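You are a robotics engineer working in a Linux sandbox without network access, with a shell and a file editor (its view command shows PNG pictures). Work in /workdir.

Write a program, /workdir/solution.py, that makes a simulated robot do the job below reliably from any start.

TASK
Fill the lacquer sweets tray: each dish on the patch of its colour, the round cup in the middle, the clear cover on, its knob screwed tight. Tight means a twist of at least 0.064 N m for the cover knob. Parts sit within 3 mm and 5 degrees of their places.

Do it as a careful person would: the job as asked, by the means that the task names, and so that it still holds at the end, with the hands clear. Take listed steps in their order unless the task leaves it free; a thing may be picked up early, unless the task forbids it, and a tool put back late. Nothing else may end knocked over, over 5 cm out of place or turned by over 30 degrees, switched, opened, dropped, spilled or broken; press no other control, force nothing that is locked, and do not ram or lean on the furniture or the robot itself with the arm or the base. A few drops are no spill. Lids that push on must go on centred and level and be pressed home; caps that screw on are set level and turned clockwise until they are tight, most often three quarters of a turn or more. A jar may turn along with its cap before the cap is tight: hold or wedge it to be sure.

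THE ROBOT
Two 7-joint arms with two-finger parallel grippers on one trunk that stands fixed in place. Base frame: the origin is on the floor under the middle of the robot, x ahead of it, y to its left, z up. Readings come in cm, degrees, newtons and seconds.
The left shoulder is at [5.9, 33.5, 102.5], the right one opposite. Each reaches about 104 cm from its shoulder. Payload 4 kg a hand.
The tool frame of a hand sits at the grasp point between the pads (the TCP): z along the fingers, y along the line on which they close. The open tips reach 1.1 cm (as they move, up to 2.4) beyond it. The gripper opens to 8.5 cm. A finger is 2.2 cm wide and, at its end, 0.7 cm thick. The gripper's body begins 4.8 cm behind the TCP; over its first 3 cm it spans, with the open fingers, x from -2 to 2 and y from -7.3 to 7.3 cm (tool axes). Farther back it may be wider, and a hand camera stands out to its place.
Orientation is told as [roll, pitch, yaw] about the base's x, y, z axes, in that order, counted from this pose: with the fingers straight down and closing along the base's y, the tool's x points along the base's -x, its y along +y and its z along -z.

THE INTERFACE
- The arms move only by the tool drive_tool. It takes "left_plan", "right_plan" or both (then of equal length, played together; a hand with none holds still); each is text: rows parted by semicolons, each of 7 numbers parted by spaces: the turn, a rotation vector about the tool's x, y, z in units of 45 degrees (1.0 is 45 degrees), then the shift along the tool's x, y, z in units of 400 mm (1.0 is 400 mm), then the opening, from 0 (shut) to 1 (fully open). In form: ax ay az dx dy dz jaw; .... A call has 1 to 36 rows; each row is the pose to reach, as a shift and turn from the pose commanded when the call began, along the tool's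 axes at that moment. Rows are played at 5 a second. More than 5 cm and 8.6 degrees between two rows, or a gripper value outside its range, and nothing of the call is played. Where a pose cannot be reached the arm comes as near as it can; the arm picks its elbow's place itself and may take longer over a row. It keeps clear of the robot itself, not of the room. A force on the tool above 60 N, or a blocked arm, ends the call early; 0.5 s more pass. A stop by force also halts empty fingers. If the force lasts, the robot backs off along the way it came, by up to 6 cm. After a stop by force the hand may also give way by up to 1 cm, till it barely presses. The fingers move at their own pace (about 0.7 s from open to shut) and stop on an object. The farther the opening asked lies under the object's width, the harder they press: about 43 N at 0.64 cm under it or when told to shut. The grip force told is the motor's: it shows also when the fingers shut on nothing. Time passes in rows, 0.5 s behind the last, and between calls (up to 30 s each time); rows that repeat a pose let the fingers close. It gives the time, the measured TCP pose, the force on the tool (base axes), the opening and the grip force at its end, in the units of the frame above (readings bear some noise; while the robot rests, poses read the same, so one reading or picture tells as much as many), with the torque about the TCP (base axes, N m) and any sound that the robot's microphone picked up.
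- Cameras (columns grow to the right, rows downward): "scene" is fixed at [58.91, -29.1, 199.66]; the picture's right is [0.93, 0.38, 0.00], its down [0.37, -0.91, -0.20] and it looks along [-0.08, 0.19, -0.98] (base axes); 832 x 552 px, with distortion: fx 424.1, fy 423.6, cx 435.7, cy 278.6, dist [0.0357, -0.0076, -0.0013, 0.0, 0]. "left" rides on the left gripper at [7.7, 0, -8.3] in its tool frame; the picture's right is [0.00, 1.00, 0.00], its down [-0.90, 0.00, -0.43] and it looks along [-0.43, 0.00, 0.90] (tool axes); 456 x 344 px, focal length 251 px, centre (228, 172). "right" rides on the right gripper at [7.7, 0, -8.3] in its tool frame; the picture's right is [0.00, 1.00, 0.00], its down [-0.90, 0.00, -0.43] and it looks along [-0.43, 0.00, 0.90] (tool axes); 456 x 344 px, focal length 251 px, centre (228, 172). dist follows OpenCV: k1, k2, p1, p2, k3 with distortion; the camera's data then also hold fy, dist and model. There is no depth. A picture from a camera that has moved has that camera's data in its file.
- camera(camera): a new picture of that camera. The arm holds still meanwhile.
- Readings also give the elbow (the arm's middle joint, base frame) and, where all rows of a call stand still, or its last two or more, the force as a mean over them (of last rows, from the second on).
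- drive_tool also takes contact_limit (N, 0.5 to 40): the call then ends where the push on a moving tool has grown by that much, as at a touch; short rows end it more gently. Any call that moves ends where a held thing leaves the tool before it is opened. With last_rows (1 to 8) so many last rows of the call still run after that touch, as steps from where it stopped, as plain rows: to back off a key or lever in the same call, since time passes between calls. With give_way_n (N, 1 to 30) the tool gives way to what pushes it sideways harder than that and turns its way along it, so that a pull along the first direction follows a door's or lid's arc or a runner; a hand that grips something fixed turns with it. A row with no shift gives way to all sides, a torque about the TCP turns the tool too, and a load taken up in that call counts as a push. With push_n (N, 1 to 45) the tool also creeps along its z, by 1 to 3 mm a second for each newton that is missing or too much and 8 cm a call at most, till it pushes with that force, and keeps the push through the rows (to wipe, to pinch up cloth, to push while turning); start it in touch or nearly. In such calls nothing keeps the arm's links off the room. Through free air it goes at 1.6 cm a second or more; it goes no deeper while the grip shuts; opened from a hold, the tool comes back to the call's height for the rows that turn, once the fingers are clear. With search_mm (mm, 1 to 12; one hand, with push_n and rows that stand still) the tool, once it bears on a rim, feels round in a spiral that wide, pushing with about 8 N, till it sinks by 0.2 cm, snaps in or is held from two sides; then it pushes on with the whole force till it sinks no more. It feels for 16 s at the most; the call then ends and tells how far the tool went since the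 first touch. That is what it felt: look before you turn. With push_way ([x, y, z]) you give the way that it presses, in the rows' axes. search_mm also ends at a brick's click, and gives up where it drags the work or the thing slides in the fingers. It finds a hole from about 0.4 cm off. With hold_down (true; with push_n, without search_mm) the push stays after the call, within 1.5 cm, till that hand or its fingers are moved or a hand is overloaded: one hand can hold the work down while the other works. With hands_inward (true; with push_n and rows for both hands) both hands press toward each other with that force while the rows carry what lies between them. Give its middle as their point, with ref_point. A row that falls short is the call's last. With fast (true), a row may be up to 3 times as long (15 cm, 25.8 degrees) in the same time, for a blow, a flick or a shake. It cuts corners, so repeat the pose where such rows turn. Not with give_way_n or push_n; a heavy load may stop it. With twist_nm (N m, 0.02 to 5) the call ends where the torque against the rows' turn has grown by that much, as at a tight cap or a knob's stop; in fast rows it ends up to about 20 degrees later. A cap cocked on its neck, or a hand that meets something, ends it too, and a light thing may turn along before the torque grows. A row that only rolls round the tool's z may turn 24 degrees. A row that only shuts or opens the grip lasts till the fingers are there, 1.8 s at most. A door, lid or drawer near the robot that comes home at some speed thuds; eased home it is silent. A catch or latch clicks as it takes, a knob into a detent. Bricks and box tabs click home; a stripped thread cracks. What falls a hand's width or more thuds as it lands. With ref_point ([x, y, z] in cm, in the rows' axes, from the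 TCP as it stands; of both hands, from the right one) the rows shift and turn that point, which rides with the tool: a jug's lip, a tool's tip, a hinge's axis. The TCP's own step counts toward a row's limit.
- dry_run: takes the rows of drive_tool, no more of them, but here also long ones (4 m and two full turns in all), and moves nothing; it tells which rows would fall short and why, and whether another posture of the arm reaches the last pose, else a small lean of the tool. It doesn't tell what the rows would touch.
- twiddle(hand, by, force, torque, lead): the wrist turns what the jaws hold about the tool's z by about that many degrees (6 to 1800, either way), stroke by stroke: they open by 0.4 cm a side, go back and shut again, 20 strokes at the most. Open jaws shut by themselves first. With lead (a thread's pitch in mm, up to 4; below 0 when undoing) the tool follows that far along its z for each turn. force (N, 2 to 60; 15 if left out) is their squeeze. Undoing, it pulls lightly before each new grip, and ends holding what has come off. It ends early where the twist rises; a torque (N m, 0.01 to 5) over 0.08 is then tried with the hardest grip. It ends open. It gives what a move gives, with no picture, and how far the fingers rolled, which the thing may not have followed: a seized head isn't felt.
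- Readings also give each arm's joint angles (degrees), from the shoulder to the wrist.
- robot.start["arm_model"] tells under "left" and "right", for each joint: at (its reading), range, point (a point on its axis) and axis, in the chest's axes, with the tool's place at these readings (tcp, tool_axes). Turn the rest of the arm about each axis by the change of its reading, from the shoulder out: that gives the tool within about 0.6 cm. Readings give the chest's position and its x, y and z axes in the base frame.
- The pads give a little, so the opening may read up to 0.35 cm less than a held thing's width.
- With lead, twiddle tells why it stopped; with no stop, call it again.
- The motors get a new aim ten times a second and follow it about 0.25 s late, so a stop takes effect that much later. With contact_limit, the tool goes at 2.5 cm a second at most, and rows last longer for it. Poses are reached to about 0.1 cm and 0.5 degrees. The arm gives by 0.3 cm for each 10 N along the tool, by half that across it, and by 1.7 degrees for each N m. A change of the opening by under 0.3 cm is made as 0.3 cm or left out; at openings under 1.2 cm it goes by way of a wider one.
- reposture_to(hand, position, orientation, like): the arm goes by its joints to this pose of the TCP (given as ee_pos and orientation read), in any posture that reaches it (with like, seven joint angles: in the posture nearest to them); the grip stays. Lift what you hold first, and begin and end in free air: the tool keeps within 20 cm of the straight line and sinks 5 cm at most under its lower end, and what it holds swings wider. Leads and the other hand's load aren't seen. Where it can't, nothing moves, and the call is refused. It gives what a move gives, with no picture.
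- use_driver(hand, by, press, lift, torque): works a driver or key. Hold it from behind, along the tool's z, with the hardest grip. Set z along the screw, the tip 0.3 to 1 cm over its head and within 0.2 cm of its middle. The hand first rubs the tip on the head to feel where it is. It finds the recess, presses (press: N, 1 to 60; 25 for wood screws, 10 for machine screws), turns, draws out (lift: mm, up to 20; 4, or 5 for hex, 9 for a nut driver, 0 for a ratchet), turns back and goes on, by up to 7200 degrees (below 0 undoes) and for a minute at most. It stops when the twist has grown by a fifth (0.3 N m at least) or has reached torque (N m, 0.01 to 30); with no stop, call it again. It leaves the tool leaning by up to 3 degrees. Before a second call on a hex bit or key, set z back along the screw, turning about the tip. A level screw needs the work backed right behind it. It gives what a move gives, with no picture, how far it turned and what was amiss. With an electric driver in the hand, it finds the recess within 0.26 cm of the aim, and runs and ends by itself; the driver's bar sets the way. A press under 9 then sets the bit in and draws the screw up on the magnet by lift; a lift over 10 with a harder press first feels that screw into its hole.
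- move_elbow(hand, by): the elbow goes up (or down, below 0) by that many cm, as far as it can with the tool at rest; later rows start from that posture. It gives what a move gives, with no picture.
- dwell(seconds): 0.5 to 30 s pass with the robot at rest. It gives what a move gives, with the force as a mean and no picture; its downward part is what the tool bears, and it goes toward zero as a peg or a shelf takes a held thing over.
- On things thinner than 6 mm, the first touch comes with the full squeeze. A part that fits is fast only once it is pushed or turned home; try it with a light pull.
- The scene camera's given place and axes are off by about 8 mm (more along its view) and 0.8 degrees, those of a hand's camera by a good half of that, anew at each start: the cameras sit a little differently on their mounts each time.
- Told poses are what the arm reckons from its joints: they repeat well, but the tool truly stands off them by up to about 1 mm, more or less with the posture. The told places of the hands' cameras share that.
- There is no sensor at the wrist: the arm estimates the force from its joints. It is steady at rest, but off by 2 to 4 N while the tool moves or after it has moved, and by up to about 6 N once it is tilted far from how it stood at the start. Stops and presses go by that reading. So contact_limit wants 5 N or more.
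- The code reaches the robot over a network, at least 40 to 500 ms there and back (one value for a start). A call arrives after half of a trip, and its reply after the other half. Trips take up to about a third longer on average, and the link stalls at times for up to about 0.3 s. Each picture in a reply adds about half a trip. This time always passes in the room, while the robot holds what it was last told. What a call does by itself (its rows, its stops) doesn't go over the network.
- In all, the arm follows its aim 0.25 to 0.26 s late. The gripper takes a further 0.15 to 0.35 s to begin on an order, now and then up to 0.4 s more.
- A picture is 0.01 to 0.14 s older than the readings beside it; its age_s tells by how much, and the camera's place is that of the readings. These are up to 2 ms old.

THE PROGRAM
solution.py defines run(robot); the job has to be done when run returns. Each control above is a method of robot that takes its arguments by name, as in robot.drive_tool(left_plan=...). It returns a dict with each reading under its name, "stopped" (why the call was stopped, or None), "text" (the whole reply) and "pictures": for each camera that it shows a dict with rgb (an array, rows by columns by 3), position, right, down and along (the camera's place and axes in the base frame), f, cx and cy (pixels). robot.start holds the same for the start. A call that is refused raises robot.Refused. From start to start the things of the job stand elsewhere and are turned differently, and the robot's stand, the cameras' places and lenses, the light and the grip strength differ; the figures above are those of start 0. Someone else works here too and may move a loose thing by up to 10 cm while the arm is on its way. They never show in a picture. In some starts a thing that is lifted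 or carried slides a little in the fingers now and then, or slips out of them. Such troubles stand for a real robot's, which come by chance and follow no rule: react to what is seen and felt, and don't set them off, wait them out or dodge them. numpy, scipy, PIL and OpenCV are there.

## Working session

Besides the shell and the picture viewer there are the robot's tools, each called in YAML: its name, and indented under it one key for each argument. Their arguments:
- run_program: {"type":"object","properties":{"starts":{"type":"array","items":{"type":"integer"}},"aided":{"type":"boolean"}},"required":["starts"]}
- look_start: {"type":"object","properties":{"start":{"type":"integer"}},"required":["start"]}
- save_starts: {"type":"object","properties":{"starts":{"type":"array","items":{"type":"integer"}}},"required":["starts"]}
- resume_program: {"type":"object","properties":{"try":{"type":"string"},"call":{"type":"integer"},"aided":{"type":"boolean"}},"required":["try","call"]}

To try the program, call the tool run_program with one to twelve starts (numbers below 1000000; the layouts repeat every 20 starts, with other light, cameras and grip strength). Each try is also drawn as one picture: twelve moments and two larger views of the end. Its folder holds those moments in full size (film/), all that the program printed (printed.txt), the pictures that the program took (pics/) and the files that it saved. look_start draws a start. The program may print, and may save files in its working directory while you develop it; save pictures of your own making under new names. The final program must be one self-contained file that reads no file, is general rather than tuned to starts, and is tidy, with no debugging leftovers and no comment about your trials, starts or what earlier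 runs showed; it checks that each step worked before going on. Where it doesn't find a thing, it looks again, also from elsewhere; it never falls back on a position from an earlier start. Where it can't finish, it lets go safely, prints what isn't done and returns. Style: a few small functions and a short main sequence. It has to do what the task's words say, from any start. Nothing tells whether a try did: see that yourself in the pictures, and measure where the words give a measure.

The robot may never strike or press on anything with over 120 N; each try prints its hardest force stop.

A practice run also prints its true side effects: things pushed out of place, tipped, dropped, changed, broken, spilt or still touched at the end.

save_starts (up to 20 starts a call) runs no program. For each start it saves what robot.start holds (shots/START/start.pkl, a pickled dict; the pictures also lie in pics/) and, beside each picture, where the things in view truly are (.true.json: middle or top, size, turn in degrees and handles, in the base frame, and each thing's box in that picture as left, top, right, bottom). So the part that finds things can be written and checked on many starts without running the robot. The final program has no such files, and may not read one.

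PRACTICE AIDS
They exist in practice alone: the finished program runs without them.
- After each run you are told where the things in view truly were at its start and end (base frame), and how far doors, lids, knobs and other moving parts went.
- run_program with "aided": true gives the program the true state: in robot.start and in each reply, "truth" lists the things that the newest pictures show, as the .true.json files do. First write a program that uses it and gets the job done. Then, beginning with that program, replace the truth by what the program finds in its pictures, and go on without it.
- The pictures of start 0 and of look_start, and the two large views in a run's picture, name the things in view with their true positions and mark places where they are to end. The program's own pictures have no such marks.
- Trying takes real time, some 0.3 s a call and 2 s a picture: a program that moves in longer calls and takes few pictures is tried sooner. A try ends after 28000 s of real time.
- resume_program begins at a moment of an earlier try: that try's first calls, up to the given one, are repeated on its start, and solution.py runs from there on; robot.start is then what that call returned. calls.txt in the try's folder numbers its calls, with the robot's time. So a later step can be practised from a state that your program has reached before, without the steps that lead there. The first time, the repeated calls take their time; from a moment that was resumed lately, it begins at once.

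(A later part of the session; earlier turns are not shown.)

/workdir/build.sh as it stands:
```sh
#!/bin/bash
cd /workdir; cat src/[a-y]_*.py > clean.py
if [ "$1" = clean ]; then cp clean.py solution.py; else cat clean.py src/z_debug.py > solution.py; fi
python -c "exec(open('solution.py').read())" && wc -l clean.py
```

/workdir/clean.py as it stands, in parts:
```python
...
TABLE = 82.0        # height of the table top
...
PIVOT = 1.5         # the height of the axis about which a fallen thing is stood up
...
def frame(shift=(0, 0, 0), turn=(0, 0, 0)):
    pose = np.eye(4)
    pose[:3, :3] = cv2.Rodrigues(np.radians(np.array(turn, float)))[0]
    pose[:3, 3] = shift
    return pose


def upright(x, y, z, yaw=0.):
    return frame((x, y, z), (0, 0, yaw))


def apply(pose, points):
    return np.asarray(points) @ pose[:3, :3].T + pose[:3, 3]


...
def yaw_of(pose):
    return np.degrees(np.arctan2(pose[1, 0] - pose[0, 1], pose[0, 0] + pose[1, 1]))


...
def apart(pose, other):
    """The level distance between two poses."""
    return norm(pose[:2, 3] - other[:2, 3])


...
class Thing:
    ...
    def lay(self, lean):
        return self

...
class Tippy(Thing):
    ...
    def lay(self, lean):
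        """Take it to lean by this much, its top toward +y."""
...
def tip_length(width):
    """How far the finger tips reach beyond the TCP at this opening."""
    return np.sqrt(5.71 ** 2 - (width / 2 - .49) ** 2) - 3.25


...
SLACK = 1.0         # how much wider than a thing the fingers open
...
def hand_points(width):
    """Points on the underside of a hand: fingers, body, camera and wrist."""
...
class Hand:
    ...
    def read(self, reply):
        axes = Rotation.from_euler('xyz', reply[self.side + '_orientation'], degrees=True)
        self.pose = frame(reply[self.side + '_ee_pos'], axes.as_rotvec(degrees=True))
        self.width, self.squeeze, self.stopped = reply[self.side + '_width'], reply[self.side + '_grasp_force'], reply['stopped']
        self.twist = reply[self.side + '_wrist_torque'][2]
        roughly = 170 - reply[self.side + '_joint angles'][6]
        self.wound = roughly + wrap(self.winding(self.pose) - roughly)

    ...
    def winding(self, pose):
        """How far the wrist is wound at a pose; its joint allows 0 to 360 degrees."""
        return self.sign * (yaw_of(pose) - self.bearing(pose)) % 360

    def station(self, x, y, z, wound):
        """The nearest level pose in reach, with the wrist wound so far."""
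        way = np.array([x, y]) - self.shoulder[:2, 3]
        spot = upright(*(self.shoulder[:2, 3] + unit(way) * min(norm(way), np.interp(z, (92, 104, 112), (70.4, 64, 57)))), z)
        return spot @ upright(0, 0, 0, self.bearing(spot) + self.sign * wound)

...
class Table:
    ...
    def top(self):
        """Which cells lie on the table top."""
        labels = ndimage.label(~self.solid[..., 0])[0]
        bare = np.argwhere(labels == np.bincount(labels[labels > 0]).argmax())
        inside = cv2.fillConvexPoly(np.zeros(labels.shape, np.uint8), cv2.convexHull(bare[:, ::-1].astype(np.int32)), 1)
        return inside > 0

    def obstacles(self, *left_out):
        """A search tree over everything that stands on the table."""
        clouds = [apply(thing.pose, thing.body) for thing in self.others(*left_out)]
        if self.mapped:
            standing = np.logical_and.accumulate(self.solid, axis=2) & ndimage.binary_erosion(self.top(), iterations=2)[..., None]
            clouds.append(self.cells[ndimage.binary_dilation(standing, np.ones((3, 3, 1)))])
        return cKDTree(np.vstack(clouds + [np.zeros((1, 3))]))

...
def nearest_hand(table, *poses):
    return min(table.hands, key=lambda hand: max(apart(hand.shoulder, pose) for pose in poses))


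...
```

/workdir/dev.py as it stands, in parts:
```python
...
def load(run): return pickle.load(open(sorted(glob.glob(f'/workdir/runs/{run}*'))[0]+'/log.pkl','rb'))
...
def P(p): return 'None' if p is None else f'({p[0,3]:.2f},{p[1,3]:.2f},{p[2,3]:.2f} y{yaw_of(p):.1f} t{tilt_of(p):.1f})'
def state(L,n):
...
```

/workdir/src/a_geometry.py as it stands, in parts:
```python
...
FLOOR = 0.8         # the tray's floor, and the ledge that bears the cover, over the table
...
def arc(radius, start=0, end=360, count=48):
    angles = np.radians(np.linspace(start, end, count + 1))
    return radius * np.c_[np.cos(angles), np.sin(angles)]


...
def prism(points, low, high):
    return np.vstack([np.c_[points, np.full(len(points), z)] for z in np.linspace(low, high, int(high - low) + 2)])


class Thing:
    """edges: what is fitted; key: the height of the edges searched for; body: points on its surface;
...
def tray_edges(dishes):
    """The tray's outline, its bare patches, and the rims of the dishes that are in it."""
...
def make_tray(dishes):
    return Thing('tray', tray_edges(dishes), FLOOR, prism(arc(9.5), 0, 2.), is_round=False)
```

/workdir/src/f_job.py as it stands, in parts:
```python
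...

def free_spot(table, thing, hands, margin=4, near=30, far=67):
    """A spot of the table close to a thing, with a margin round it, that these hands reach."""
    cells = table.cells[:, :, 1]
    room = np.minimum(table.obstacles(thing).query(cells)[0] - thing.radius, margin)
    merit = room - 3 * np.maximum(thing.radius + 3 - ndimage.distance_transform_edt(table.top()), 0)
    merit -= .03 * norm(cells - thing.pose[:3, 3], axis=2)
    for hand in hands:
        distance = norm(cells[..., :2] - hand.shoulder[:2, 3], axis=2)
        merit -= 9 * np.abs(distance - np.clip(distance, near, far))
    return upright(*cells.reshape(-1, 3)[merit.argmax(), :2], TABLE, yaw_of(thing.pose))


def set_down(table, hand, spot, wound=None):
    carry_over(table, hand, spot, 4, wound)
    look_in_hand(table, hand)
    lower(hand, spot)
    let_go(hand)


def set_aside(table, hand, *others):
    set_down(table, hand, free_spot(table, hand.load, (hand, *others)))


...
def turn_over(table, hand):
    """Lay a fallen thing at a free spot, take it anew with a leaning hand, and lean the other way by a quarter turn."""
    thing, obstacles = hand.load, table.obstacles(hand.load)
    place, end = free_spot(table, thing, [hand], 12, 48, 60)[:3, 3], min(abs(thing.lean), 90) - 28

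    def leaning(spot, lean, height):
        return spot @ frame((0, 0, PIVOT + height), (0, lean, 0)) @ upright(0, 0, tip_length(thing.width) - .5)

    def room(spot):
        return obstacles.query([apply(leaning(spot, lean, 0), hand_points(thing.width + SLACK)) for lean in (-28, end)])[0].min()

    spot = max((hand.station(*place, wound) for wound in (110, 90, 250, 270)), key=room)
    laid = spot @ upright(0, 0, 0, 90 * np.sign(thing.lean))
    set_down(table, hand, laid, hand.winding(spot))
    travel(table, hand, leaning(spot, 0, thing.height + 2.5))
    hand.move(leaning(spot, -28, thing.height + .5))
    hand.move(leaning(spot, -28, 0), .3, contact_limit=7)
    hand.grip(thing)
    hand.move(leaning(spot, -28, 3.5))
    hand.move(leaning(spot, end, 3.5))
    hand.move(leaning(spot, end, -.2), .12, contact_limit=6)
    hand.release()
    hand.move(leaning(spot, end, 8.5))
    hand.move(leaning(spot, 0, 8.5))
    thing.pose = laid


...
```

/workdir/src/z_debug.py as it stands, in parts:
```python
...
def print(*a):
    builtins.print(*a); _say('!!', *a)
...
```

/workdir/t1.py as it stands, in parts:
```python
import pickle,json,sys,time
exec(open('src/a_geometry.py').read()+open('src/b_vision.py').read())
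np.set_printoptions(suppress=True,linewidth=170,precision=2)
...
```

View /workdir/v/s.png

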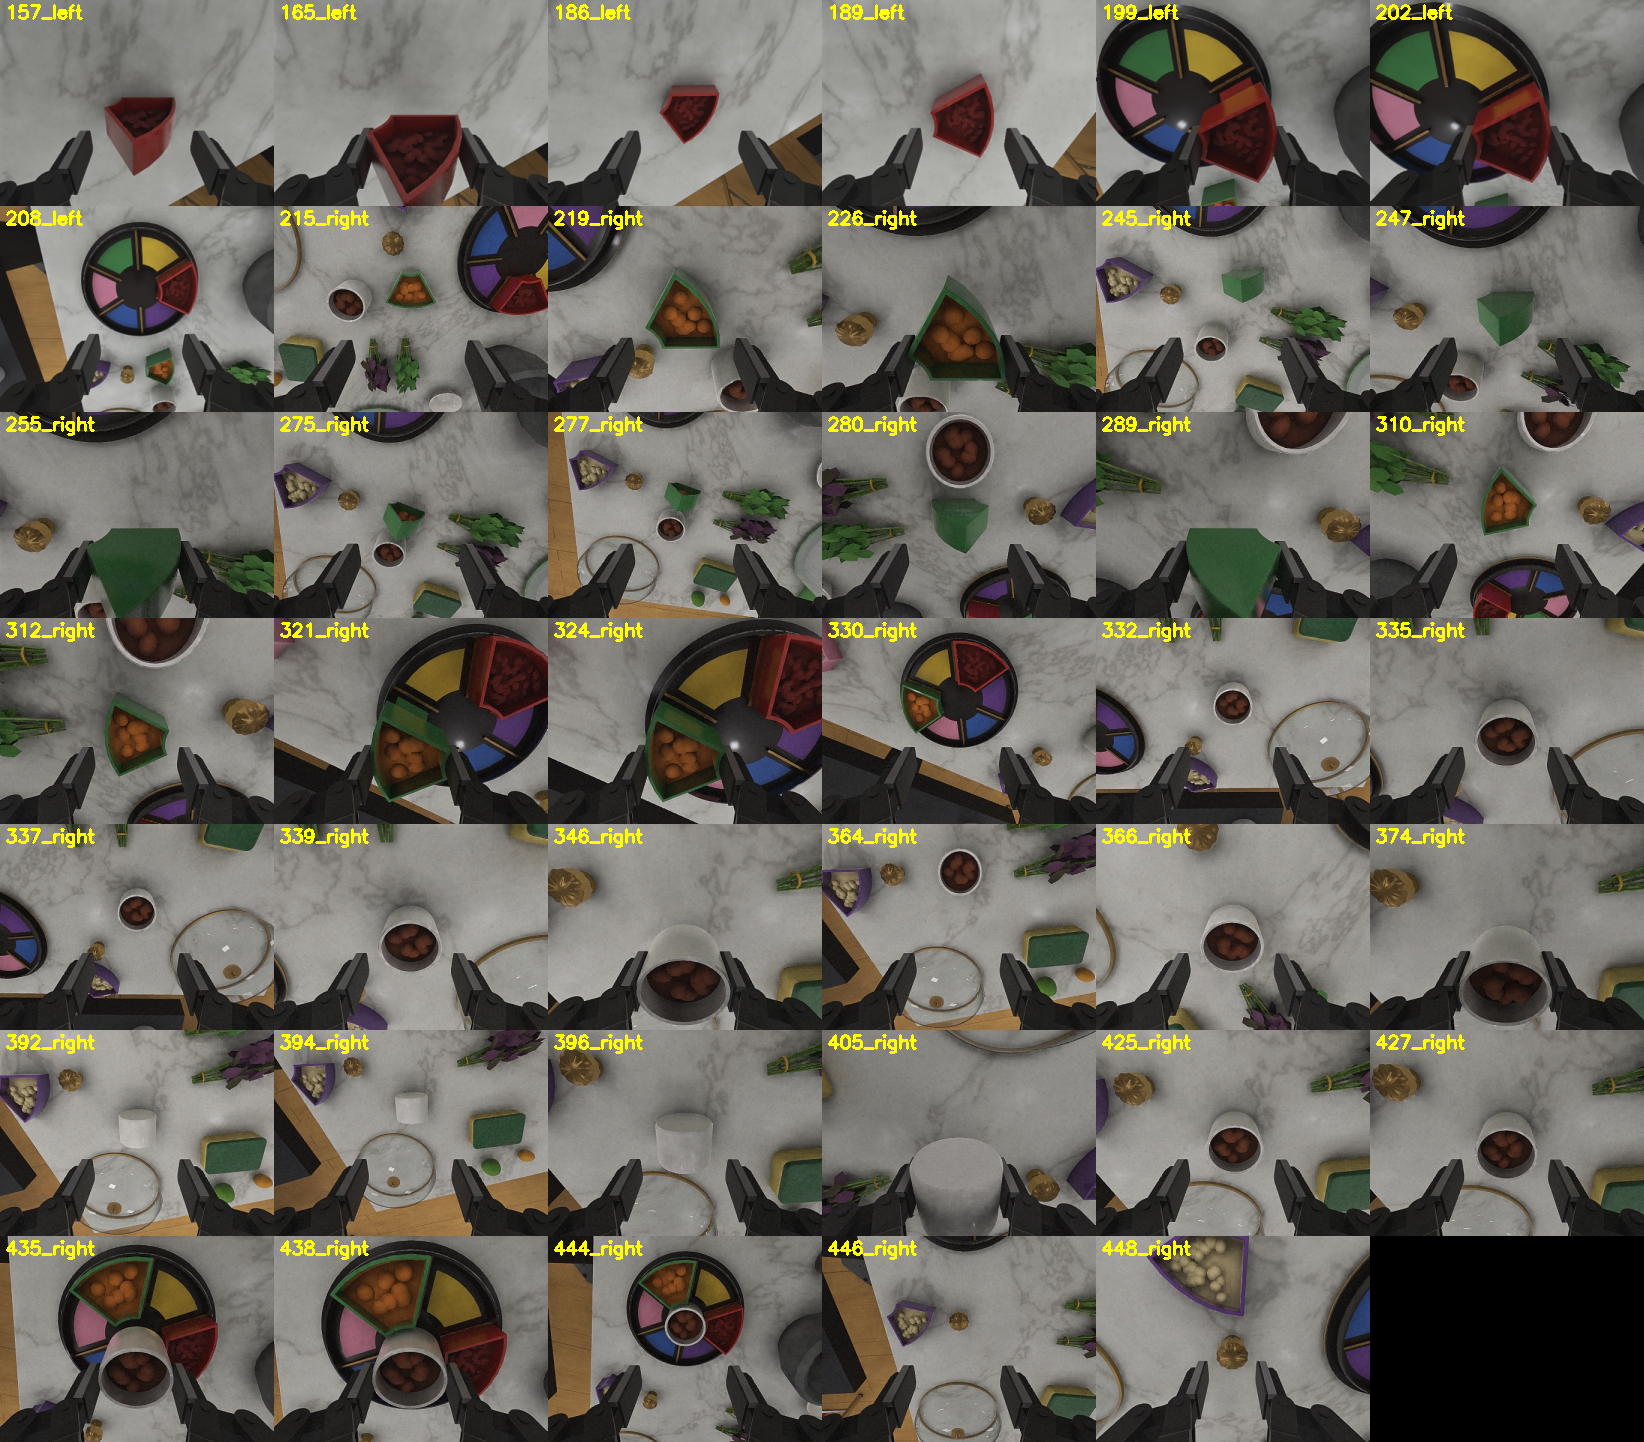

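```bash
cd /workdir; awk '/staging green dish 90/,/staged green/' runs/036_start42/debug.txt | grep -v search | cut -c1-220 | tail -32; echo; awk '/staging cup 180/{n++} n==1' runs/036_start42/debug.txt | grep -v search | cut -c1-220 | tail -30
```

```text
  177 t496.1 r n1 (59.30,-18.07,84.61 y-70.6 t0.2) w87 j [11, 44, -8, 79, 7, 57, 89] jaw 6.67 34.4 F[0.2, -0.4, 3.3] Tz 0.08   
  178 t497.1 r n1 (59.27,-18.12,86.06 y-70.6 t0.3) w87 j [11, 43, -9, 78, 6, 59, 89] jaw 6.67 33.6 F[-0.2, -0.7, 0.0] Tz 0.14   
> turn_over  right
  179 t498.4 r n2 (59.19,-18.11,88.66 y-70.5 t0.3) w87 j [11, 41, -9, 77, 7, 62, 89] jaw 6.67 33.9 F[-0.4, -1.0, -1.5] Tz 0.21   
  180 t500.0 r n4 (58.03,-19.96,88.64 y-75.5 t0.4) w90 j [9, 39, -8, 81, 6, 60, 86] jaw 6.67 33.3 F[0.5, -1.7, 1.0] Tz -0.12   
  181 LOOK right
     hold (-0.01,-0.05,-2.61 y90.0 t0.2) -> (0.48,0.28,-3.35 y90.1 t0.2) [0.02 0.01 0.09]
> lower right
  182 t501.5 r n1 (57.57,-19.59,88.66 y-75.5 t0.4) w91 j [10, 39, -8, 82, 6, 59, 86] jaw 6.48 25.7 F[1.2, -1.9, 0.9] Tz 0.05   
  183 t506.3 r n20 (57.64,-19.67,86.19 y-75.5 t0.4) w90 j [10, 40, -8, 84, 6, 56, 85] jaw 6.48 25.2 F[-0.1, -0.8, 1.5] Tz -0.12 {'contact_limit': 6}  
  184 t509.7 r n12 (57.59,-19.65,85.27 y-75.5 t0.1) w90 j [10, 41, -8, 84, 6, 55, 85] jaw 6.48 25.8 F[-1.0, -0.6, 2.3] Tz 0.14 {'contact_limit': 6} stopped in row 12 (right hand): the force on the tool changed by as much
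   < lower -0.08389303170201856
> let_go right
  185 t511.1 r n1 (57.60,-19.65,85.28 y-75.5 t0.2) w90 j [10, 41, -8, 84, 6, 55, 85] jaw 7.8 0.0 F[-0.8, -0.7, 2.0] Tz 0.12   
  186 t512.4 r n3 (57.58,-19.55,90.26 y-75.5 t0.2) w91 j [9, 38, -9, 81, 6, 62, 86] jaw 7.8 0.0 F[1.1, -0.5, -0.6] Tz 0.03   
  187 t514.3 r n5 (58.06,-19.93,94.16 y-76.0 t0.3) w91 j [9, 36, -9, 75, 6, 69, 86] jaw 7.8 0.0 F[-0.2, -0.1, -0.5] Tz -0.07   
  188 t516.0 r n4 (57.85,-19.42,92.05 y-75.4 t28.0) w91 j [31, 41, 2, 76, 27, 72, 65] jaw 7.8 0.1 F[-0.2, -1.3, 0.6] Tz 0.05   
  189 t520.8 r n20 (57.88,-19.48,86.26 y-75.4 t28.0) w90 j [31, 46, 3, 80, 28, 65, 61] jaw 7.8 0.0 F[0.3, -1.8, 0.6] Tz 0.13 {'contact_limit': 7}  
  190 t522.9 r n6 (57.87,-19.47,84.52 y-75.4 t28.0) w91 j [31, 47, 3, 81, 28, 63, 60] jaw 7.8 0.1 F[0.9, -1.4, 2.1] Tz 0.21 {'contact_limit': 7}  
  191 t524.9 r n1 (57.86,-19.47,84.53 y-75.4 t28.0) w91 j [31, 47, 3, 81, 28, 63, 60] jaw 6.72 33.7 F[0.9, -1.2, 2.1] Tz 0.22   
  192 t526.1 r n2 (57.84,-19.46,88.05 y-75.4 t28.0) w91 j [31, 44, 2, 79, 28, 67, 62] jaw 6.72 33.8 F[0.4, -0.9, -0.9] Tz 0.0   
  193 t529.5 r n13 (58.27,-21.00,87.59 y-75.7 t62.0) w89 j [-30, 67, -36, 68, -24, 78, 121] jaw 6.72 33.7 F[-0.9, -0.7, 0.1] Tz -0.19   
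  194 t532.0 r n20 (58.31,-21.01,87.07 y-75.8 t61.6) w89 j [-30, 68, -36, 68, -23, 77, 121] jaw 6.72 33.7 F[-0.7, 0.0, 2.0] Tz -0.09 {'contact_limit': 6} stopped in row 8 (right hand): the force on the tool changed by as
  195 t533.4 r n1 (58.32,-21.01,87.06 y-75.9 t61.7) w89 j [-30, 68, -36, 68, -23, 77, 121] jaw 7.8 0.1 F[-1.2, -0.2, 4.1] Tz -0.17   
  196 t534.8 r n3 (58.23,-21.12,92.50 y-75.7 t62.1) w89 j [-31, 63, -38, 68, -25, 80, 118] jaw 7.8 0.1 F[-0.7, -1.0, 0.9] Tz -0.26   
  197 t537.5 r n9 (57.96,-20.09,93.17 y-75.4 t0.7) w90 j [4, 37, -16, 77, 10, 67, 84] jaw 7.8 0.1 F[-0.3, -1.1, 0.2] Tz -0.19   
> find  green dish
  198 t539.6 r n6 (57.99,-20.07,99.00 y-75.4 t0.5) w90 j [5, 35, -16, 70, 9, 76, 84] jaw 7.8 0.1 F[1.0, -0.9, -0.2] Tz 0.04   
  199 LOOK right
  200 t544.2 r n6 (57.77,-22.42,103.91 y-77.6 t0.2) w90 j [3, 32, -16, 66, 8, 83, 85] jaw 7.8 0.0 F[0.2, -0.3, 0.7] Tz -0.02   
  201 LOOK right
!! staged green dish 90

  260 t672.9 r n1 (56.75,-30.63,89.81 y180.0 t0.2) w183 j [6, 35, 6, 87, -4, 59, 1] jaw 6.67 0.1 F[-1.3, -1.7, 1.2] Tz 0.07   
  261 t677.1 r n17 (56.67,-30.67,84.79 y180.0 t0.2) w183 j [6, 38, 5, 90, -4, 51, 1] jaw 6.67 0.0 F[-0.3, -0.6, 2.3] Tz -0.01 {'contact_limit': 7}  
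  262 t679.0 r n1 (56.66,-30.65,84.83 y180.0 t0.3) w183 j [6, 38, 5, 91, -4, 51, 1] jaw 5.81 42.3 F[-0.2, -0.6, 1.5] Tz 0.1   
  263 t680.0 r n1 (56.68,-30.64,86.34 y180.0 t0.2) w183 j [6, 37, 6, 90, -4, 54, 1] jaw 5.81 42.7 F[-0.7, -1.2, -0.1] Tz 0.01   
> turn_over  right
  264 t681.2 r n2 (56.67,-30.65,88.87 y180.0 t0.1) w183 j [6, 35, 6, 88, -4, 57, 0] jaw 5.81 42.2 F[-0.1, -0.3, -0.3] Tz 0.12   
  265 t684.7 r n13 (55.93,-31.06,88.76 y-107.4 t0.3) w110 j [-6, 35, -12, 89, 8, 57, 64] jaw 5.81 42.1 F[-1.1, 0.3, -0.5] Tz -0.05   
  266 LOOK right
     hold (-0.01,-0.02,-2.83 y-180.0 t0.3) -> (0.02,0.01,-2.72 y-180.0 t0.3) [-0.01 -0.01  0.  ]
> lower right
  267 t686.3 r n1 (56.06,-31.00,88.77 y-107.4 t0.3) w110 j [-6, 36, -12, 88, 8, 57, 64] jaw 5.81 41.9 F[-0.9, 0.1, 0.0] Tz -0.11   
  268 t691.1 r n20 (55.96,-30.98,86.37 y-107.4 t0.2) w110 j [-5, 37, -12, 91, 9, 53, 63] jaw 5.81 42.6 F[0.5, -0.6, 1.4] Tz 0.06 {'contact_limit': 6}  
  269 t695.2 r n18 (56.01,-31.00,84.84 y-107.4 t0.2) w110 j [-5, 38, -12, 92, 9, 51, 63] jaw 5.81 42.3 F[0.1, -0.9, 2.4] Tz -0.01 {'contact_limit': 6} stopped in row 17 (right hand): the force on the tool changed by as m
   < lower 0.11994651284348379
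> let_go right
  270 t696.6 r n1 (56.01,-30.99,84.84 y-107.4 t0.2) w110 j [-5, 38, -12, 92, 9, 51, 63] jaw 6.89 0.0 F[0.3, -0.6, 2.3] Tz -0.01   
  271 t698.0 r n3 (55.94,-31.00,89.85 y-107.4 t0.2) w110 j [-6, 34, -12, 88, 8, 58, 64] jaw 6.89 0.1 F[-0.9, -0.9, 0.3] Tz -0.01   
  272 t699.6 r n4 (55.97,-31.03,91.83 y-107.4 t0.2) w110 j [-6, 33, -13, 86, 8, 61, 64] jaw 6.89 0.0 F[-0.1, -0.9, 0.9] Tz 0.01   
  273 t701.2 r n4 (56.22,-30.38,89.66 y-107.3 t27.6) w111 j [15, 45, -3, 75, 25, 78, 47] jaw 6.89 0.1 F[-0.1, -1.6, 0.8] Tz 0.04   
  274 t705.5 r n17 (56.20,-30.37,84.72 y-107.2 t27.6) w111 j [15, 48, -2, 78, 25, 73, 44] jaw 6.89 0.1 F[0.5, -0.3, 2.4] Tz 0.1 {'contact_limit': 7}  
  275 t707.0 r n1 (56.18,-30.35,84.77 y-107.2 t27.6) w111 j [15, 48, -2, 78, 25, 73, 44] jaw 5.81 34.7 F[1.0, -0.4, 2.8] Tz 0.09   
  276 t708.3 r n2 (56.20,-30.35,88.31 y-107.3 t28.0) w111 j [16, 46, -2, 76, 25, 77, 46] jaw 5.81 34.7 F[0.8, -0.7, -0.5] Tz 0.06   
  277 t711.7 r n13 (55.62,-32.24,87.72 y-107.1 t61.8) w109 j [-60, 64, -51, 97, -23, 47, 117] jaw 5.81 35.2 F[-2.3, 0.0, 3.5] Tz -0.29   
  278 t713.0 r n20 (55.61,-32.28,87.73 y-107.1 t61.8) w108 j [-61, 64, -51, 97, -23, 47, 117] jaw 5.81 34.9 F[-1.2, -0.8, 1.3] Tz -0.37 {'contact_limit': 6} stopped in row 2 (right hand): the force on the tool changed by
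  279 t714.3 r n1 (55.62,-32.15,87.71 y-107.1 t61.8) w109 j [-60, 64, -51, 97, -23, 47, 117] jaw 6.8 0.1 F[-1.4, -1.3, 1.7] Tz -0.35   
  280 t715.8 r n3 (55.60,-32.18,92.66 y-107.0 t62.0) w108 j [-62, 59, -53, 97, -24, 50, 114] jaw 6.8 0.0 F[-1.4, -1.6, 0.2] Tz -0.36   
  281 t718.6 r n9 (56.05,-30.95,93.42 y-107.4 t0.3) w110 j [-11, 33, -21, 85, 12, 64, 60] jaw 6.8 0.1 F[-0.4, -0.5, 1.3] Tz -0.02   
> find  cup
  282 t720.6 r n6 (56.05,-30.93,98.98 y-107.3 t0.2) w110 j [-11, 30, -21, 78, 11, 73, 62] jaw 6.8 0.0 F[0.3, -1.5, 0.5] Tz 0.0   
  283 LOOK right
```

```bash
cd /workdir; python - <<'E'
s=open('src/f_job.py').read()
s=s.replace('''def free_spot(table, thing, hands, margin=4, near=30, far=67):
    """A spot of the table close to a thing, with a margin round it, that these hands reach."""''','''def free_spots(table, thing, hands, margin=4, near=30, far=67):
    """Spots of the table that these hands reach, the best first: close to a thing, and with a margin round it."""''')
s=s.replace("    return upright(*cells.reshape(-1, 3)[merit.argmax(), :2], TABLE, yaw_of(thing.pose))","    return table.cells[:, :, 0].reshape(-1, 3)[np.argsort(-merit, axis=None)]")
s=s.replace("    set_down(table, hand, free_spot(table, hand.load, (hand, *others)))","    set_down(table, hand, upright(*free_spots(table, hand.load, (hand, *others))[0], yaw_of(hand.load.pose)))")
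a=s.index("    thing, obstacles = hand.load"); b=s.index("    laid = spot @")
s=s[:a]+'''    thing, obstacles, end = hand.load, table.obstacles(hand.load), min(abs(hand.load.lean), 90) - 28

    def leaning(spot, lean, height):
        return spot @ frame((0, 0, PIVOT + height), (0, lean, 0)) @ upright(0, 0, tip_length(thing.width) - .5)

    def room(spot):
        points = [apply(leaning(spot, lean, 0), hand_points(thing.width + SLACK)) for lean in (-28, end)]
        return min(obstacles.query(np.vstack(points))[0].min(), obstacles.query(spot[:3, 3])[0] - thing.radius - 2, 3)

    places = free_spots(table, thing, [hand], 12, 48, 60)[:400:3]
    spot = max((hand.station(*place, wound) for place in places for wound in (110, 90, 250, 270)), key=room)
'''+s[b:]
open('src/f_job.py','w').write(s)
E
./build.sh; cat > t26.py <<'E'
from dev import *
import time
for run in ('019_start42','019_start26','019_start28','019_start31','019_start43'):
    L=load(run); n=[x['n'] for x in L['looks'] if x['n']>32][0]
    t,v,k=state(L,n); t.solid,t.mapped=L['solid'],True
    for thing in (t.dishes[2],t.dishes[0],t.cup,t.knob):
        hand=nearest_hand(t,thing.pose); thing.lay(90); obstacles=t.obstacles(thing); end=62
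        leaning=lambda spot,lean,height: spot @ frame((0, 0, PIVOT + height), (0, lean, 0)) @ upright(0, 0, tip_length(thing.width) - .5)
        def room(spot):
            points = [apply(leaning(spot, lean, 0), hand_points(thing.width + SLACK)) for lean in (-28, end)]
            return min(obstacles.query(np.vstack(points))[0].min(), obstacles.query(spot[:3, 3])[0] - thing.radius - 2, 3)
        t0=time.time()
        places = free_spots(t, thing, [hand], 12, 48, 60)[:400:3]
        spot = max((hand.station(*place, wound) for place in places for wound in (110, 90, 250, 270)), key=room)
        edge=ndimage.distance_transform_edt(t.top())[int(spot[0,3])-10,int(spot[1,3])+80]
        print(run,thing.name,P(thing.pose),hand.side,P(spot),round(hand.winding(spot)),round(apart(spot,hand.shoulder)),round(room(spot),1),'edge',round(edge,1),round(time.time()-t0,1))
        thing.lay(0)
E
python t26.py
```

```text
1108 clean.pyTraceback (most recent call last):
  File "/workdir/t26.py", line 7, in <module>
    hand=nearest_hand(t,thing.pose); thing.lay(90); obstacles=t.obstacles(thing); end=62
  File "<string>", line 683, in nearest_hand
  File "<string>", line 683, in <lambda>
  File "<string>", line 683, in <genexpr>
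  File "<string>", line 75, in apart
TypeError: 'NoneType' object is not subscriptable
```

```bash
cd /workdir; sed -i "s/x\['n'\]>32/x['n']>32 and all(p is not None for p in x['poses'].values())/" t26.py; python t26.py; grep -n "^> find" runs/019*/debug.txt
```

```text
019_start42 green dish (55.18,-20.83,82.00 y-1.5 t0.0) right (41.00,10.00,82.00 y161.0 t0.0) 250 56 1.4 edge 7.0 0.3
019_start42 red dish (58.48,18.47,82.00 y-95.7 t0.0) left (56.00,54.00,82.00 y-87.7 t0.0) 250 54 3.0 edge 21.0 0.3
019_start42 cup (56.68,-30.71,82.00 y0.0 t0.0) right (40.00,10.00,82.00 y161.8 t0.0) 250 55 1.9 edge 6.0 0.2
019_start42 knob (48.38,-23.12,82.00 y0.0 t0.0) right (38.00,8.00,82.00 y142.2 t0.0) 270 53 2.9 edge 4.0 0.3
019_start26 green dish (68.47,-3.18,82.00 y91.3 t0.0) right (48.00,7.00,82.00 y154.1 t0.0) 250 58 0.9 edge 5.0 0.2
019_start26 red dish (66.74,32.58,82.00 y67.9 t0.0) left (49.00,57.00,82.00 y138.6 t0.0) 110 49 2.7 edge 5.0 0.2
019_start26 cup (65.48,-15.62,82.00 y0.0 t0.0) right (48.00,6.00,82.00 y153.4 t0.0) 250 57 1.4 edge 5.0 0.2
019_start26 knob (60.70,-8.98,82.00 y0.0 t0.0) right (47.00,8.00,82.00 y155.5 t0.0) 250 58 2.3 edge 4.0 0.2
019_start28 green dish (54.12,-14.78,82.00 y72.4 t0.0) right (45.00,1.00,82.00 y131.5 t0.0) 270 52 1.0 edge 15.0 0.3
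019_start28 red dish (53.88,21.18,82.00 y-135.1 t0.0) left (56.00,26.00,82.00 y-118.6 t0.0) 250 51 2.6 edge 26.0 0.3
019_start28 cup (52.07,-25.68,82.00 y0.0 t0.0) right (46.00,1.00,82.00 y150.8 t0.0) 250 53 1.2 edge 16.0 0.3
019_start28 knob (41.07,-25.27,82.00 y0.0 t0.0) right (46.00,1.00,82.00 y150.8 t0.0) 250 53 1.2 edge 16.0 0.3
019_start31 green dish (58.37,-19.31,82.00 y71.5 t0.0) right (56.00,-18.00,82.00 y-93.0 t0.0) 110 53 1.1 edge 18.4 0.3
019_start31 red dish (58.29,15.33,82.00 y-9.6 t0.0) left (55.00,48.00,82.00 y-73.6 t0.0) 270 51 3 edge 16.0 0.3
019_start31 cup (63.05,-30.57,82.00 y0.0 t0.0) right (55.00,-1.00,82.00 y123.2 t0.0) 270 59 0.9 edge 18.0 0.3
019_start31 knob (54.96,-29.85,82.00 y0.0 t0.0) right (41.00,4.00,82.00 y156.6 t0.0) 250 51 3 edge 4.0 0.3
019_start43 green dish (52.95,-16.49,82.00 y69.9 t0.0) right (54.00,-15.00,82.00 y-88.9 t0.0) 110 51 1.3 edge 25.0 0.3
019_start43 red dish (51.19,20.03,82.00 y-15.9 t0.0) left (50.00,52.00,82.00 y132.7 t0.0) 110 48 1.6 edge 20.0 0.3
019_start43 cup (33.47,-24.26,82.00 y0.0 t0.0) right (48.00,6.00,82.00 y-66.8 t0.0) 110 58 0.9 edge 19.0 0.3
019_start43 knob (46.63,-25.78,82.00 y0.0 t0.0) right (34.00,10.00,82.00 y167.2 t0.0) 250 52 2.2 edge 4.0 0.3
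runs/019_start31/debug.txt:128:> find  purple dish
runs/019_start40/debug.txt:165:> find  green dish
runs/019_start40/debug.txt:338:> find  yellow dish
runs/019_start42/debug.txt:166:> find  green dish
runs/019_start42/debug.txt:225:> find  pink dish
```

```bash
cd /workdir; python - <<'E'
s=open('src/a_geometry.py').read()
s=s.replace("""    return Thing('tray', tray_edges(dishes), FLOOR, prism(arc(9.5), 0, 2.), is_round=False)""","""    body = np.vstack([prism(arc(9.5), 0, 2.), prism(arc(6.5, count=24), 0, FLOOR), prism(arc(2.5, count=12), 0, FLOOR)])
    return Thing('tray', tray_edges(dishes), FLOOR, body, is_round=False)""")
open('src/a_geometry.py','w').write(s)
E
./build.sh; sed -i 's/print(run,thing.name,/print(run,P(t.tray.pose)[:14],thing.name,/' t26.py; python t26.py
```

```text
1109 clean.py
019_start42 (50.51,-3.89,8 green dish (55.18,-20.83,82.00 y-1.5 t0.0) right (40.00,11.00,82.00 y162.4 t0.0) 250 56 1.3 edge 6.0 0.3
019_start42 (50.51,-3.89,8 red dish (58.48,18.47,82.00 y-95.7 t0.0) left (56.00,54.00,82.00 y-87.7 t0.0) 250 54 3.0 edge 21.0 0.3
019_start42 (50.51,-3.89,8 cup (56.68,-30.71,82.00 y0.0 t0.0) right (41.00,10.00,82.00 y161.0 t0.0) 250 56 1.5 edge 7.0 0.2
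019_start42 (50.51,-3.89,8 knob (48.38,-23.12,82.00 y0.0 t0.0) right (38.00,12.00,82.00 y164.7 t0.0) 250 56 2.4 edge 4.0 0.2
019_start26 (62.94,13.05,8 green dish (68.47,-3.18,82.00 y91.3 t0.0) right (48.00,7.00,82.00 y154.1 t0.0) 250 58 0.9 edge 5.0 0.3
019_start26 (62.94,13.05,8 red dish (66.74,32.58,82.00 y67.9 t0.0) left (48.00,58.00,82.00 y140.2 t0.0) 110 49 3 edge 4.0 0.2
019_start26 (62.94,13.05,8 cup (65.48,-15.62,82.00 y0.0 t0.0) right (48.00,6.00,82.00 y153.4 t0.0) 250 57 1.4 edge 5.0 0.2
019_start26 (62.94,13.05,8 knob (60.70,-8.98,82.00 y0.0 t0.0) right (47.00,8.00,82.00 y155.5 t0.0) 250 58 2.3 edge 4.0 0.2
019_start28 (43.98,2.19,82 green dish (54.12,-14.78,82.00 y72.4 t0.0) right (55.00,-10.00,82.00 y-84.4 t0.0) 110 54 0.7 edge 25.0 0.2
019_start28 (43.98,2.19,82 red dish (53.88,21.18,82.00 y-135.1 t0.0) left (61.00,29.00,82.00 y-114.7 t0.0) 250 55 2.8 edge 31.0 0.3
019_start28 (43.98,2.19,82 cup (52.07,-25.68,82.00 y0.0 t0.0) right (54.00,-25.00,82.00 y-99.9 t0.0) 110 49 0.6 edge 24.0 0.3
019_start28 (43.98,2.19,82 knob (41.07,-25.27,82.00 y0.0 t0.0) right (60.00,-7.00,82.00 y116.2 t0.0) 270 60 0.5 edge 30.0 0.3
019_start31 (57.46,-1.56,8 green dish (58.37,-19.31,82.00 y71.5 t0.0) right (63.00,-20.00,82.00 y-96.9 t0.0) 110 59 0.6 edge 25.1 0.3
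019_start31 (57.46,-1.56,8 red dish (58.29,15.33,82.00 y-9.6 t0.0) left (55.00,48.00,82.00 y-73.6 t0.0) 270 51 3 edge 16.0 0.3
019_start31 (57.46,-1.56,8 cup (63.05,-30.57,82.00 y0.0 t0.0) right (62.00,-33.00,82.00 y90.4 t0.0) 270 56 0.7 edge 24.0 0.3
019_start31 (57.46,-1.56,8 knob (54.96,-29.85,82.00 y0.0 t0.0) right (41.00,0.00,82.00 y133.3 t0.0) 270 49 2.4 edge 4.0 0.3
019_start43 (48.40,3.16,82 green dish (52.95,-16.49,82.00 y69.9 t0.0) right (53.00,-15.00,82.00 y-88.5 t0.0) 110 51 1.4 edge 24.0 0.3
019_start43 (48.40,3.16,82 red dish (51.19,20.03,82.00 y-15.9 t0.0) left (66.00,31.00,82.00 y87.6 t0.0) 90 60 1.3 edge 34.7 0.3
019_start43 (48.40,3.16,82 cup (33.47,-24.26,82.00 y0.0 t0.0) right (54.00,-27.00,82.00 y-82.2 t0.0) 90 48 0.5 edge 25.0 0.3
019_start43 (48.40,3.16,82 knob (46.63,-25.78,82.00 y0.0 t0.0) right (33.00,10.00,82.00 y148.2 t0.0) 270 51 2.8 edge 4.0 0.3
```

```bash
cd /workdir; sed -i 's/np.maximum(thing.radius + 3 - ndimage/np.maximum(max(thing.radius + 3, 7) - ndimage/' src/f_job.py; grep -n -A12 "^> close" runs/019_start43/debug.txt | cut -c1-140; grep -n -B5 "^> close" runs/019_start43/debug.txt | cut -c1-140
```

```text
467:> close  cover
468-> review  blue dish purple dish pink dish red dish green dish yellow dish cup
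469-  226 t469.8 r n20 (40.03,-43.99,108.06 y112.8 t0.2) w230 j7 -51.7 jaw 3.92 0.0 F[-0.7, 0.8, -2.1] Tz -0.05   
470-  227 t474.4 r n20 (39.95,-43.99,107.97 y-99.0 t0.3) w82 j7 93.9 jaw 3.92 0.1 F[0.5, 0.0, -0.3] Tz -0.1   
471-  228 t477.1 r n10 (40.00,-43.98,108.05 y-32.4 t0.1) w15 j7 158.4 jaw 3.92 0.2 F[1.3, -1.4, -0.1] Tz -0.08   
472-  229 t481.7 l n20 (48.39,3.28,98.95 y-20.2 t0.2) w15 j7 167.8 jaw 6.59 0.1 F[0.2, -0.8, 2.6] Tz 0.15   
473-  230 LOOK left
474-     search tray (48.27,3.30,82.00 y1.6 t0.0) 0.94
475-     seated? blue dish (-0.01,-0.01,0.00 y0.6 t0.0) 0.96
476-     seated? purple dish (-0.21,-0.01,0.00 y-0.2 t0.0) 0.93
477-     seated? pink dish (0.01,0.02,0.00 y0.2 t0.0) 1.00
478-     seated? red dish (0.01,0.02,0.00 y0.0 t0.0) 0.83
479-     seated? green dish (0.00,-0.02,0.00 y0.6 t0.0) 0.94
462-  223 t462.3 r n29 (46.29,-42.29,90.69 y21.5 t0.0) w326 j7 -151.8 jaw 2.97 25.1 F[0.5, 2.8, 8.1] Tz -0.18 {'push_n': 10, 'twist_nm': 0.2
463-  224 t463.9 r n1 (46.29,-42.33,90.70 y21.4 t0.1) w326 j7 -151.8 jaw 3.92 0.1 F[2.2, 0.6, -1.1] Tz -0.21   
464-   < stroke 0.03
465-  225 t465.1 r n3 (46.18,-42.35,95.16 y21.4 t0.1) w326 j7 -150.4 jaw 3.92 0.1 F[1.7, -0.1, -2.4] Tz -0.04   
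466-   < screw 0.03
467:> close  cover
```

```bash
cd /workdir; ls runs/019_start43; for r in runs/019*; do echo $r; grep "< review" $r/debug.txt | sed 's/,0.00 y/ y/g; s/ t0.0//g' | cut -c1-220; done
```

```text
calls.txt
debug.txt
film
film.png
log.pkl
pics
printed.txt
solution.py
runs/019_start26
   < review True pur(-0.00,0.02 y-0.2)
   < review True gre(-0.00,-0.02 y-0.2)
   < review True pin(0.00,-0.03 y0.2)
   < review True red(-0.04,-0.00 y-0.1)
   < review True yel(-0.19,-0.03 y-0.4)
   < review True blu(-0.04,-0.06 y0.3)
   < review True cup(0.05,0.05 y0.0)
   < review True pur(0.02,-0.01 y-0.1) gre(-0.01,-0.02 y-0.0) pin(0.05,-0.03 y0.2) red(0.00,-0.02 y0.4) yel(-0.14,-0.01 y-0.1) blu(-0.08,-0.06 y-0.2) cup(0.05,0.05 y0.0)
   < review True gre(-0.02,-0.03 y-0.0) yel(-0.15,-0.01 y0.1) pin(0.05,-0.03 y0.3) red(0.00,-0.00 y0.3) blu(-0.07,-0.06 y-0.3) pur(0.02,-0.02 y0.4) cup(0.05,0.05 y-0.0)
   < review True cov(0.03,-0.00 y0.0)
   < review True red(-0.00,-0.00 y0.3) yel(-0.16,-0.01 y0.1) gre(-0.02,-0.03 y-0.3) pin(0.04,-0.04 y0.4) blu(-0.06,-0.06 y-0.2) pur(0.01,-0.01 y0.2) cup(0.08,0.05 y-0.0) cov(0.03,-0.00 y-0.0)
   < review True red(0.01,0.01 y0.7) yel(-0.16,-0.01 y0.0) gre(-0.01,-0.04 y-0.1) pin(0.02,-0.06 y0.4) blu(-0.03,-0.08 y-0.3) pur(0.01,-0.00 y0.2) cup(0.03,0.04 y-0.0) cov(-0.13,-0.05 y-0.0)
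runs/019_start28
   < review True pur(-0.01,0.05 y-0.1)
   < review True gre(0.01,-0.04 y0.2)
   < review True pin(-0.05,0.02 y0.4)
   < review True red(0.00,-0.00 y0.2)
   < review True blu(0.02,0.03 y0.0)
   < review True yel(0.03,0.07 y-0.1)
   < review True cup(0.09,0.06 y0.0)
   < review True pur(-0.00,0.05 y0.5) gre(0.02,-0.03 y0.1) pin(-0.05,0.02 y0.4) red(-0.01,-0.01 y0.2) blu(0.03,0.04 y-0.0) yel(0.04,0.04 y0.1) cup(0.08,0.06 y0.0)
   < review True blu(0.01,0.04 y0.3) pur(-0.02,0.05 y0.2) pin(-0.05,0.02 y0.2) red(0.02,-0.01 y0.0) gre(0.01,-0.04 y0.2) yel(0.03,0.03 y0.2) cup(0.08,0.06 y0.0)
   < review True cov(-0.00,-0.02 y0.0)
   < review True red(0.02,-0.01 y0.3) yel(0.02,0.04 y0.1) gre(0.02,-0.03 y0.3) pin(-0.06,0.01 y0.3) blu(0.01,0.03 y0.2) pur(-0.00,0.04 y0.6) cup(0.09,0.06 y-0.0) cov(0.01,-0.02 y-0.0)
   < review True red(0.01,-0.00 y-0.3) yel(0.02,0.05 y0.1) gre(0.00,-0.04 y0.3) pin(-0.05,0.03 y0.2) blu(0.01,0.05 y0.1) pur(0.01,0.05 y-0.3) cup(0.10,0.08 y0.0) cov(0.12,-0.02 y0.0)
runs/019_start31
   < review True pur(-0.05,0.01 y-0.4)
   < review True gre(0.04,0.04 y-0.1)
   < review True pin(-0.05,0.02 y0.7)
   < review True red(-0.04,-0.03 y0.8)
   < review True blu(-0.04,0.10 y-0.0)
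   < review True yel(-0.02,0.07 y-0.3)
   < review True cup(-0.00,-0.06 y0.0)
   < review True pur(-0.05,0.01 y0.4) gre(0.04,0.03 y0.0) pin(-0.05,0.03 y0.7) red(-0.04,0.01 y-0.0) blu(0.01,0.08 y0.2) yel(-0.01,0.05 y-0.1) cup(-0.00,-0.06 y0.0)
   < review True pur(-0.03,0.01 y0.6) blu(0.01,0.07 y0.4) red(-0.03,0.00 y0.2) pin(-0.04,0.03 y0.5) yel(0.01,0.06 y-0.1) gre(0.03,0.02 y0.2) cup(-0.00,-0.07 y0.0)
   < review True cov(0.03,-0.00 y0.0)
   < review True red(-0.02,0.00 y0.2) yel(0.02,0.05 y-0.4) gre(0.03,0.03 y0.4) pin(-0.05,0.03 y0.6) blu(0.01,0.07 y0.4) pur(-0.04,0.01 y0.3) cup(0.01,-0.06 y0.0) cov(0.03,-0.01 y0.0)
   < review True red(-0.03,0.00 y0.3) yel(-0.01,0.05 y-0.0) gre(0.03,0.02 y0.1) pin(-0.05,0.03 y0.6) blu(-0.01,0.08 y0.5) pur(-0.04,0.02 y0.0) cup(0.03,-0.07 y0.0) cov(0.10,0.18 y0.0)
runs/019_start40
   < review True pur(-0.10,0.07 y-0.6)
   < review True gre(-0.01,-0.12 y0.9)
   < review True pin(-0.02,0.00 y0.6)
   < review True red(0.00,-0.08 y0.5)
   < review True blu(-0.03,0.05 y0.2)
   < review True yel(0.04,-0.06 y-0.2)
   < review True cup(-0.01,-0.06 y0.0)
   < review True pur(-0.15,0.06 y0.9) gre(0.01,-0.10 y-0.2) pin(-0.02,0.02 y0.9) red(-0.10,-0.05 y-0.4) blu(-0.01,0.06 y0.7) yel(-0.01,-0.10 y-0.3) cup(-0.02,-0.05 y-0.0)
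   < review True blu(-0.02,0.06 y1.2) pur(-0.11,0.06 y0.3) pin(-0.01,0.03 y0.6) red(-0.06,-0.07 y0.5) gre(0.01,-0.12 y0.4) yel(0.01,-0.10 y-0.5) cup(0.01,-0.05 y-0.0)
   < review True cov(-0.04,-0.07 y0.0)
   < review True red(-0.04,-0.08 y-0.3) yel(0.02,-0.10 y-0.4) gre(0.01,-0.10 y0.2) pin(-0.03,0.02 y0.6) blu(-0.01,0.06 y0.9) pur(-0.12,0.05 y0.9) cup(-0.00,-0.06 y-0.0) cov(-0.04,-0.07 y-0.0)
   < review True red(-0.02,-0.10 y-0.4) yel(0.03,-0.11 y-0.5) gre(0.01,-0.10 y0.2) pin(0.00,0.04 y0.8) blu(-0.02,0.06 y0.3) pur(-0.14,0.05 y1.2) cup(0.03,-0.06 y-0.0) cov(0.12,0.01 y-0.0)
runs/019_start42
   < review True pur(-0.00,0.05 y-0.5)
   < review True gre(0.01,0.04 y0.2)
   < review True pin(0.01,0.08 y-0.2)
   < review True red(0.00,-0.11 y0.6)
   < review True yel(0.00,-0.03 y-0.1)
   < review True blu(-0.07,0.03 y-0.4)
   < review True cup(0.08,-0.01 y0.0)
   < review True pur(-0.02,0.05 y-0.2) gre(0.02,0.05 y0.0) pin(0.00,0.07 y-0.1) red(-0.02,-0.10 y0.4) yel(0.01,-0.05 y-0.0) blu(-0.02,0.02 y-0.1) cup(0.07,-0.01 y0.0)
   < review True blu(-0.01,-0.00 y-0.1) pur(-0.00,0.06 y-0.2) pin(0.01,0.06 y-0.5) red(0.02,-0.08 y0.1) gre(0.01,0.05 y-0.0) yel(0.03,-0.04 y0.1) cup(0.08,0.01 y0.0)
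   < review True cov(0.04,-0.04 y0.0)
   < review True red(0.02,-0.09 y0.1) yel(0.04,-0.03 y-0.2) gre(0.01,0.06 y0.2) pin(-0.01,0.06 y-0.0) blu(-0.02,0.00 y0.0) pur(-0.02,0.06 y-0.4) cup(0.08,-0.01 y-0.0) cov(0.04,-0.04 y-0.0)
   < review True red(0.02,-0.08 y-0.1) yel(0.02,-0.04 y-0.2) gre(0.01,0.05 y0.0) pin(-0.01,0.06 y-0.2) blu(-0.03,0.01 y0.4) pur(-0.01,0.06 y-0.2) cup(0.11,-0.00 y0.0) cov(0.04,0.17 y0.0)
runs/019_start43
   < review True gre(0.02,0.01 y-0.0)
   < review True pur(-0.17,-0.01 y-0.6)
   < review True pin(0.01,-0.01 y0.5)
   < review True red(-0.00,0.01 y0.2)
   < review True blu(0.00,-0.00 y0.4)
   < review True yel(0.00,0.03 y0.3)
   < review True cup(-0.01,0.01 y-0.0)
   < review True gre(0.01,-0.01 y0.4) pur(-0.23,-0.01 y-0.5) pin(0.02,0.02 y0.3) red(0.01,0.02 y-0.4) blu(-0.02,0.01 y0.2) yel(-0.01,0.03 y0.0) cup(-0.01,0.02 y-0.0)
   < review True blu(-0.01,-0.01 y0.6) pur(-0.21,-0.01 y-0.2) pin(0.01,0.02 y0.2) red(0.01,0.02 y0.0) gre(0.00,-0.02 y0.6) yel(-0.02,0.01 y0.5) cup(-0.02,0.01 y0.0)
   < review True cov(-0.09,-0.02 y-0.0)
   < review True red(0.01,0.02 y0.2) yel(0.01,0.02 y0.4) gre(-0.00,-0.01 y0.7) pin(0.01,-0.00 y0.2) blu(0.01,0.00 y0.2) pur(-0.18,-0.01 y0.3) cup(-0.01,0.00 y0.0) cov(-0.09,-0.01 y0.0)
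   < review True red(0.02,0.03 y-0.0) yel(0.01,0.03 y0.5) gre(0.00,-0.01 y0.4) pin(0.02,0.02 y-0.1) blu(-0.00,0.01 y0.2) pur(-0.21,0.03 y-0.8) cup(0.02,0.01 y0.0) cov(0.14,0.00 y0.0)
```

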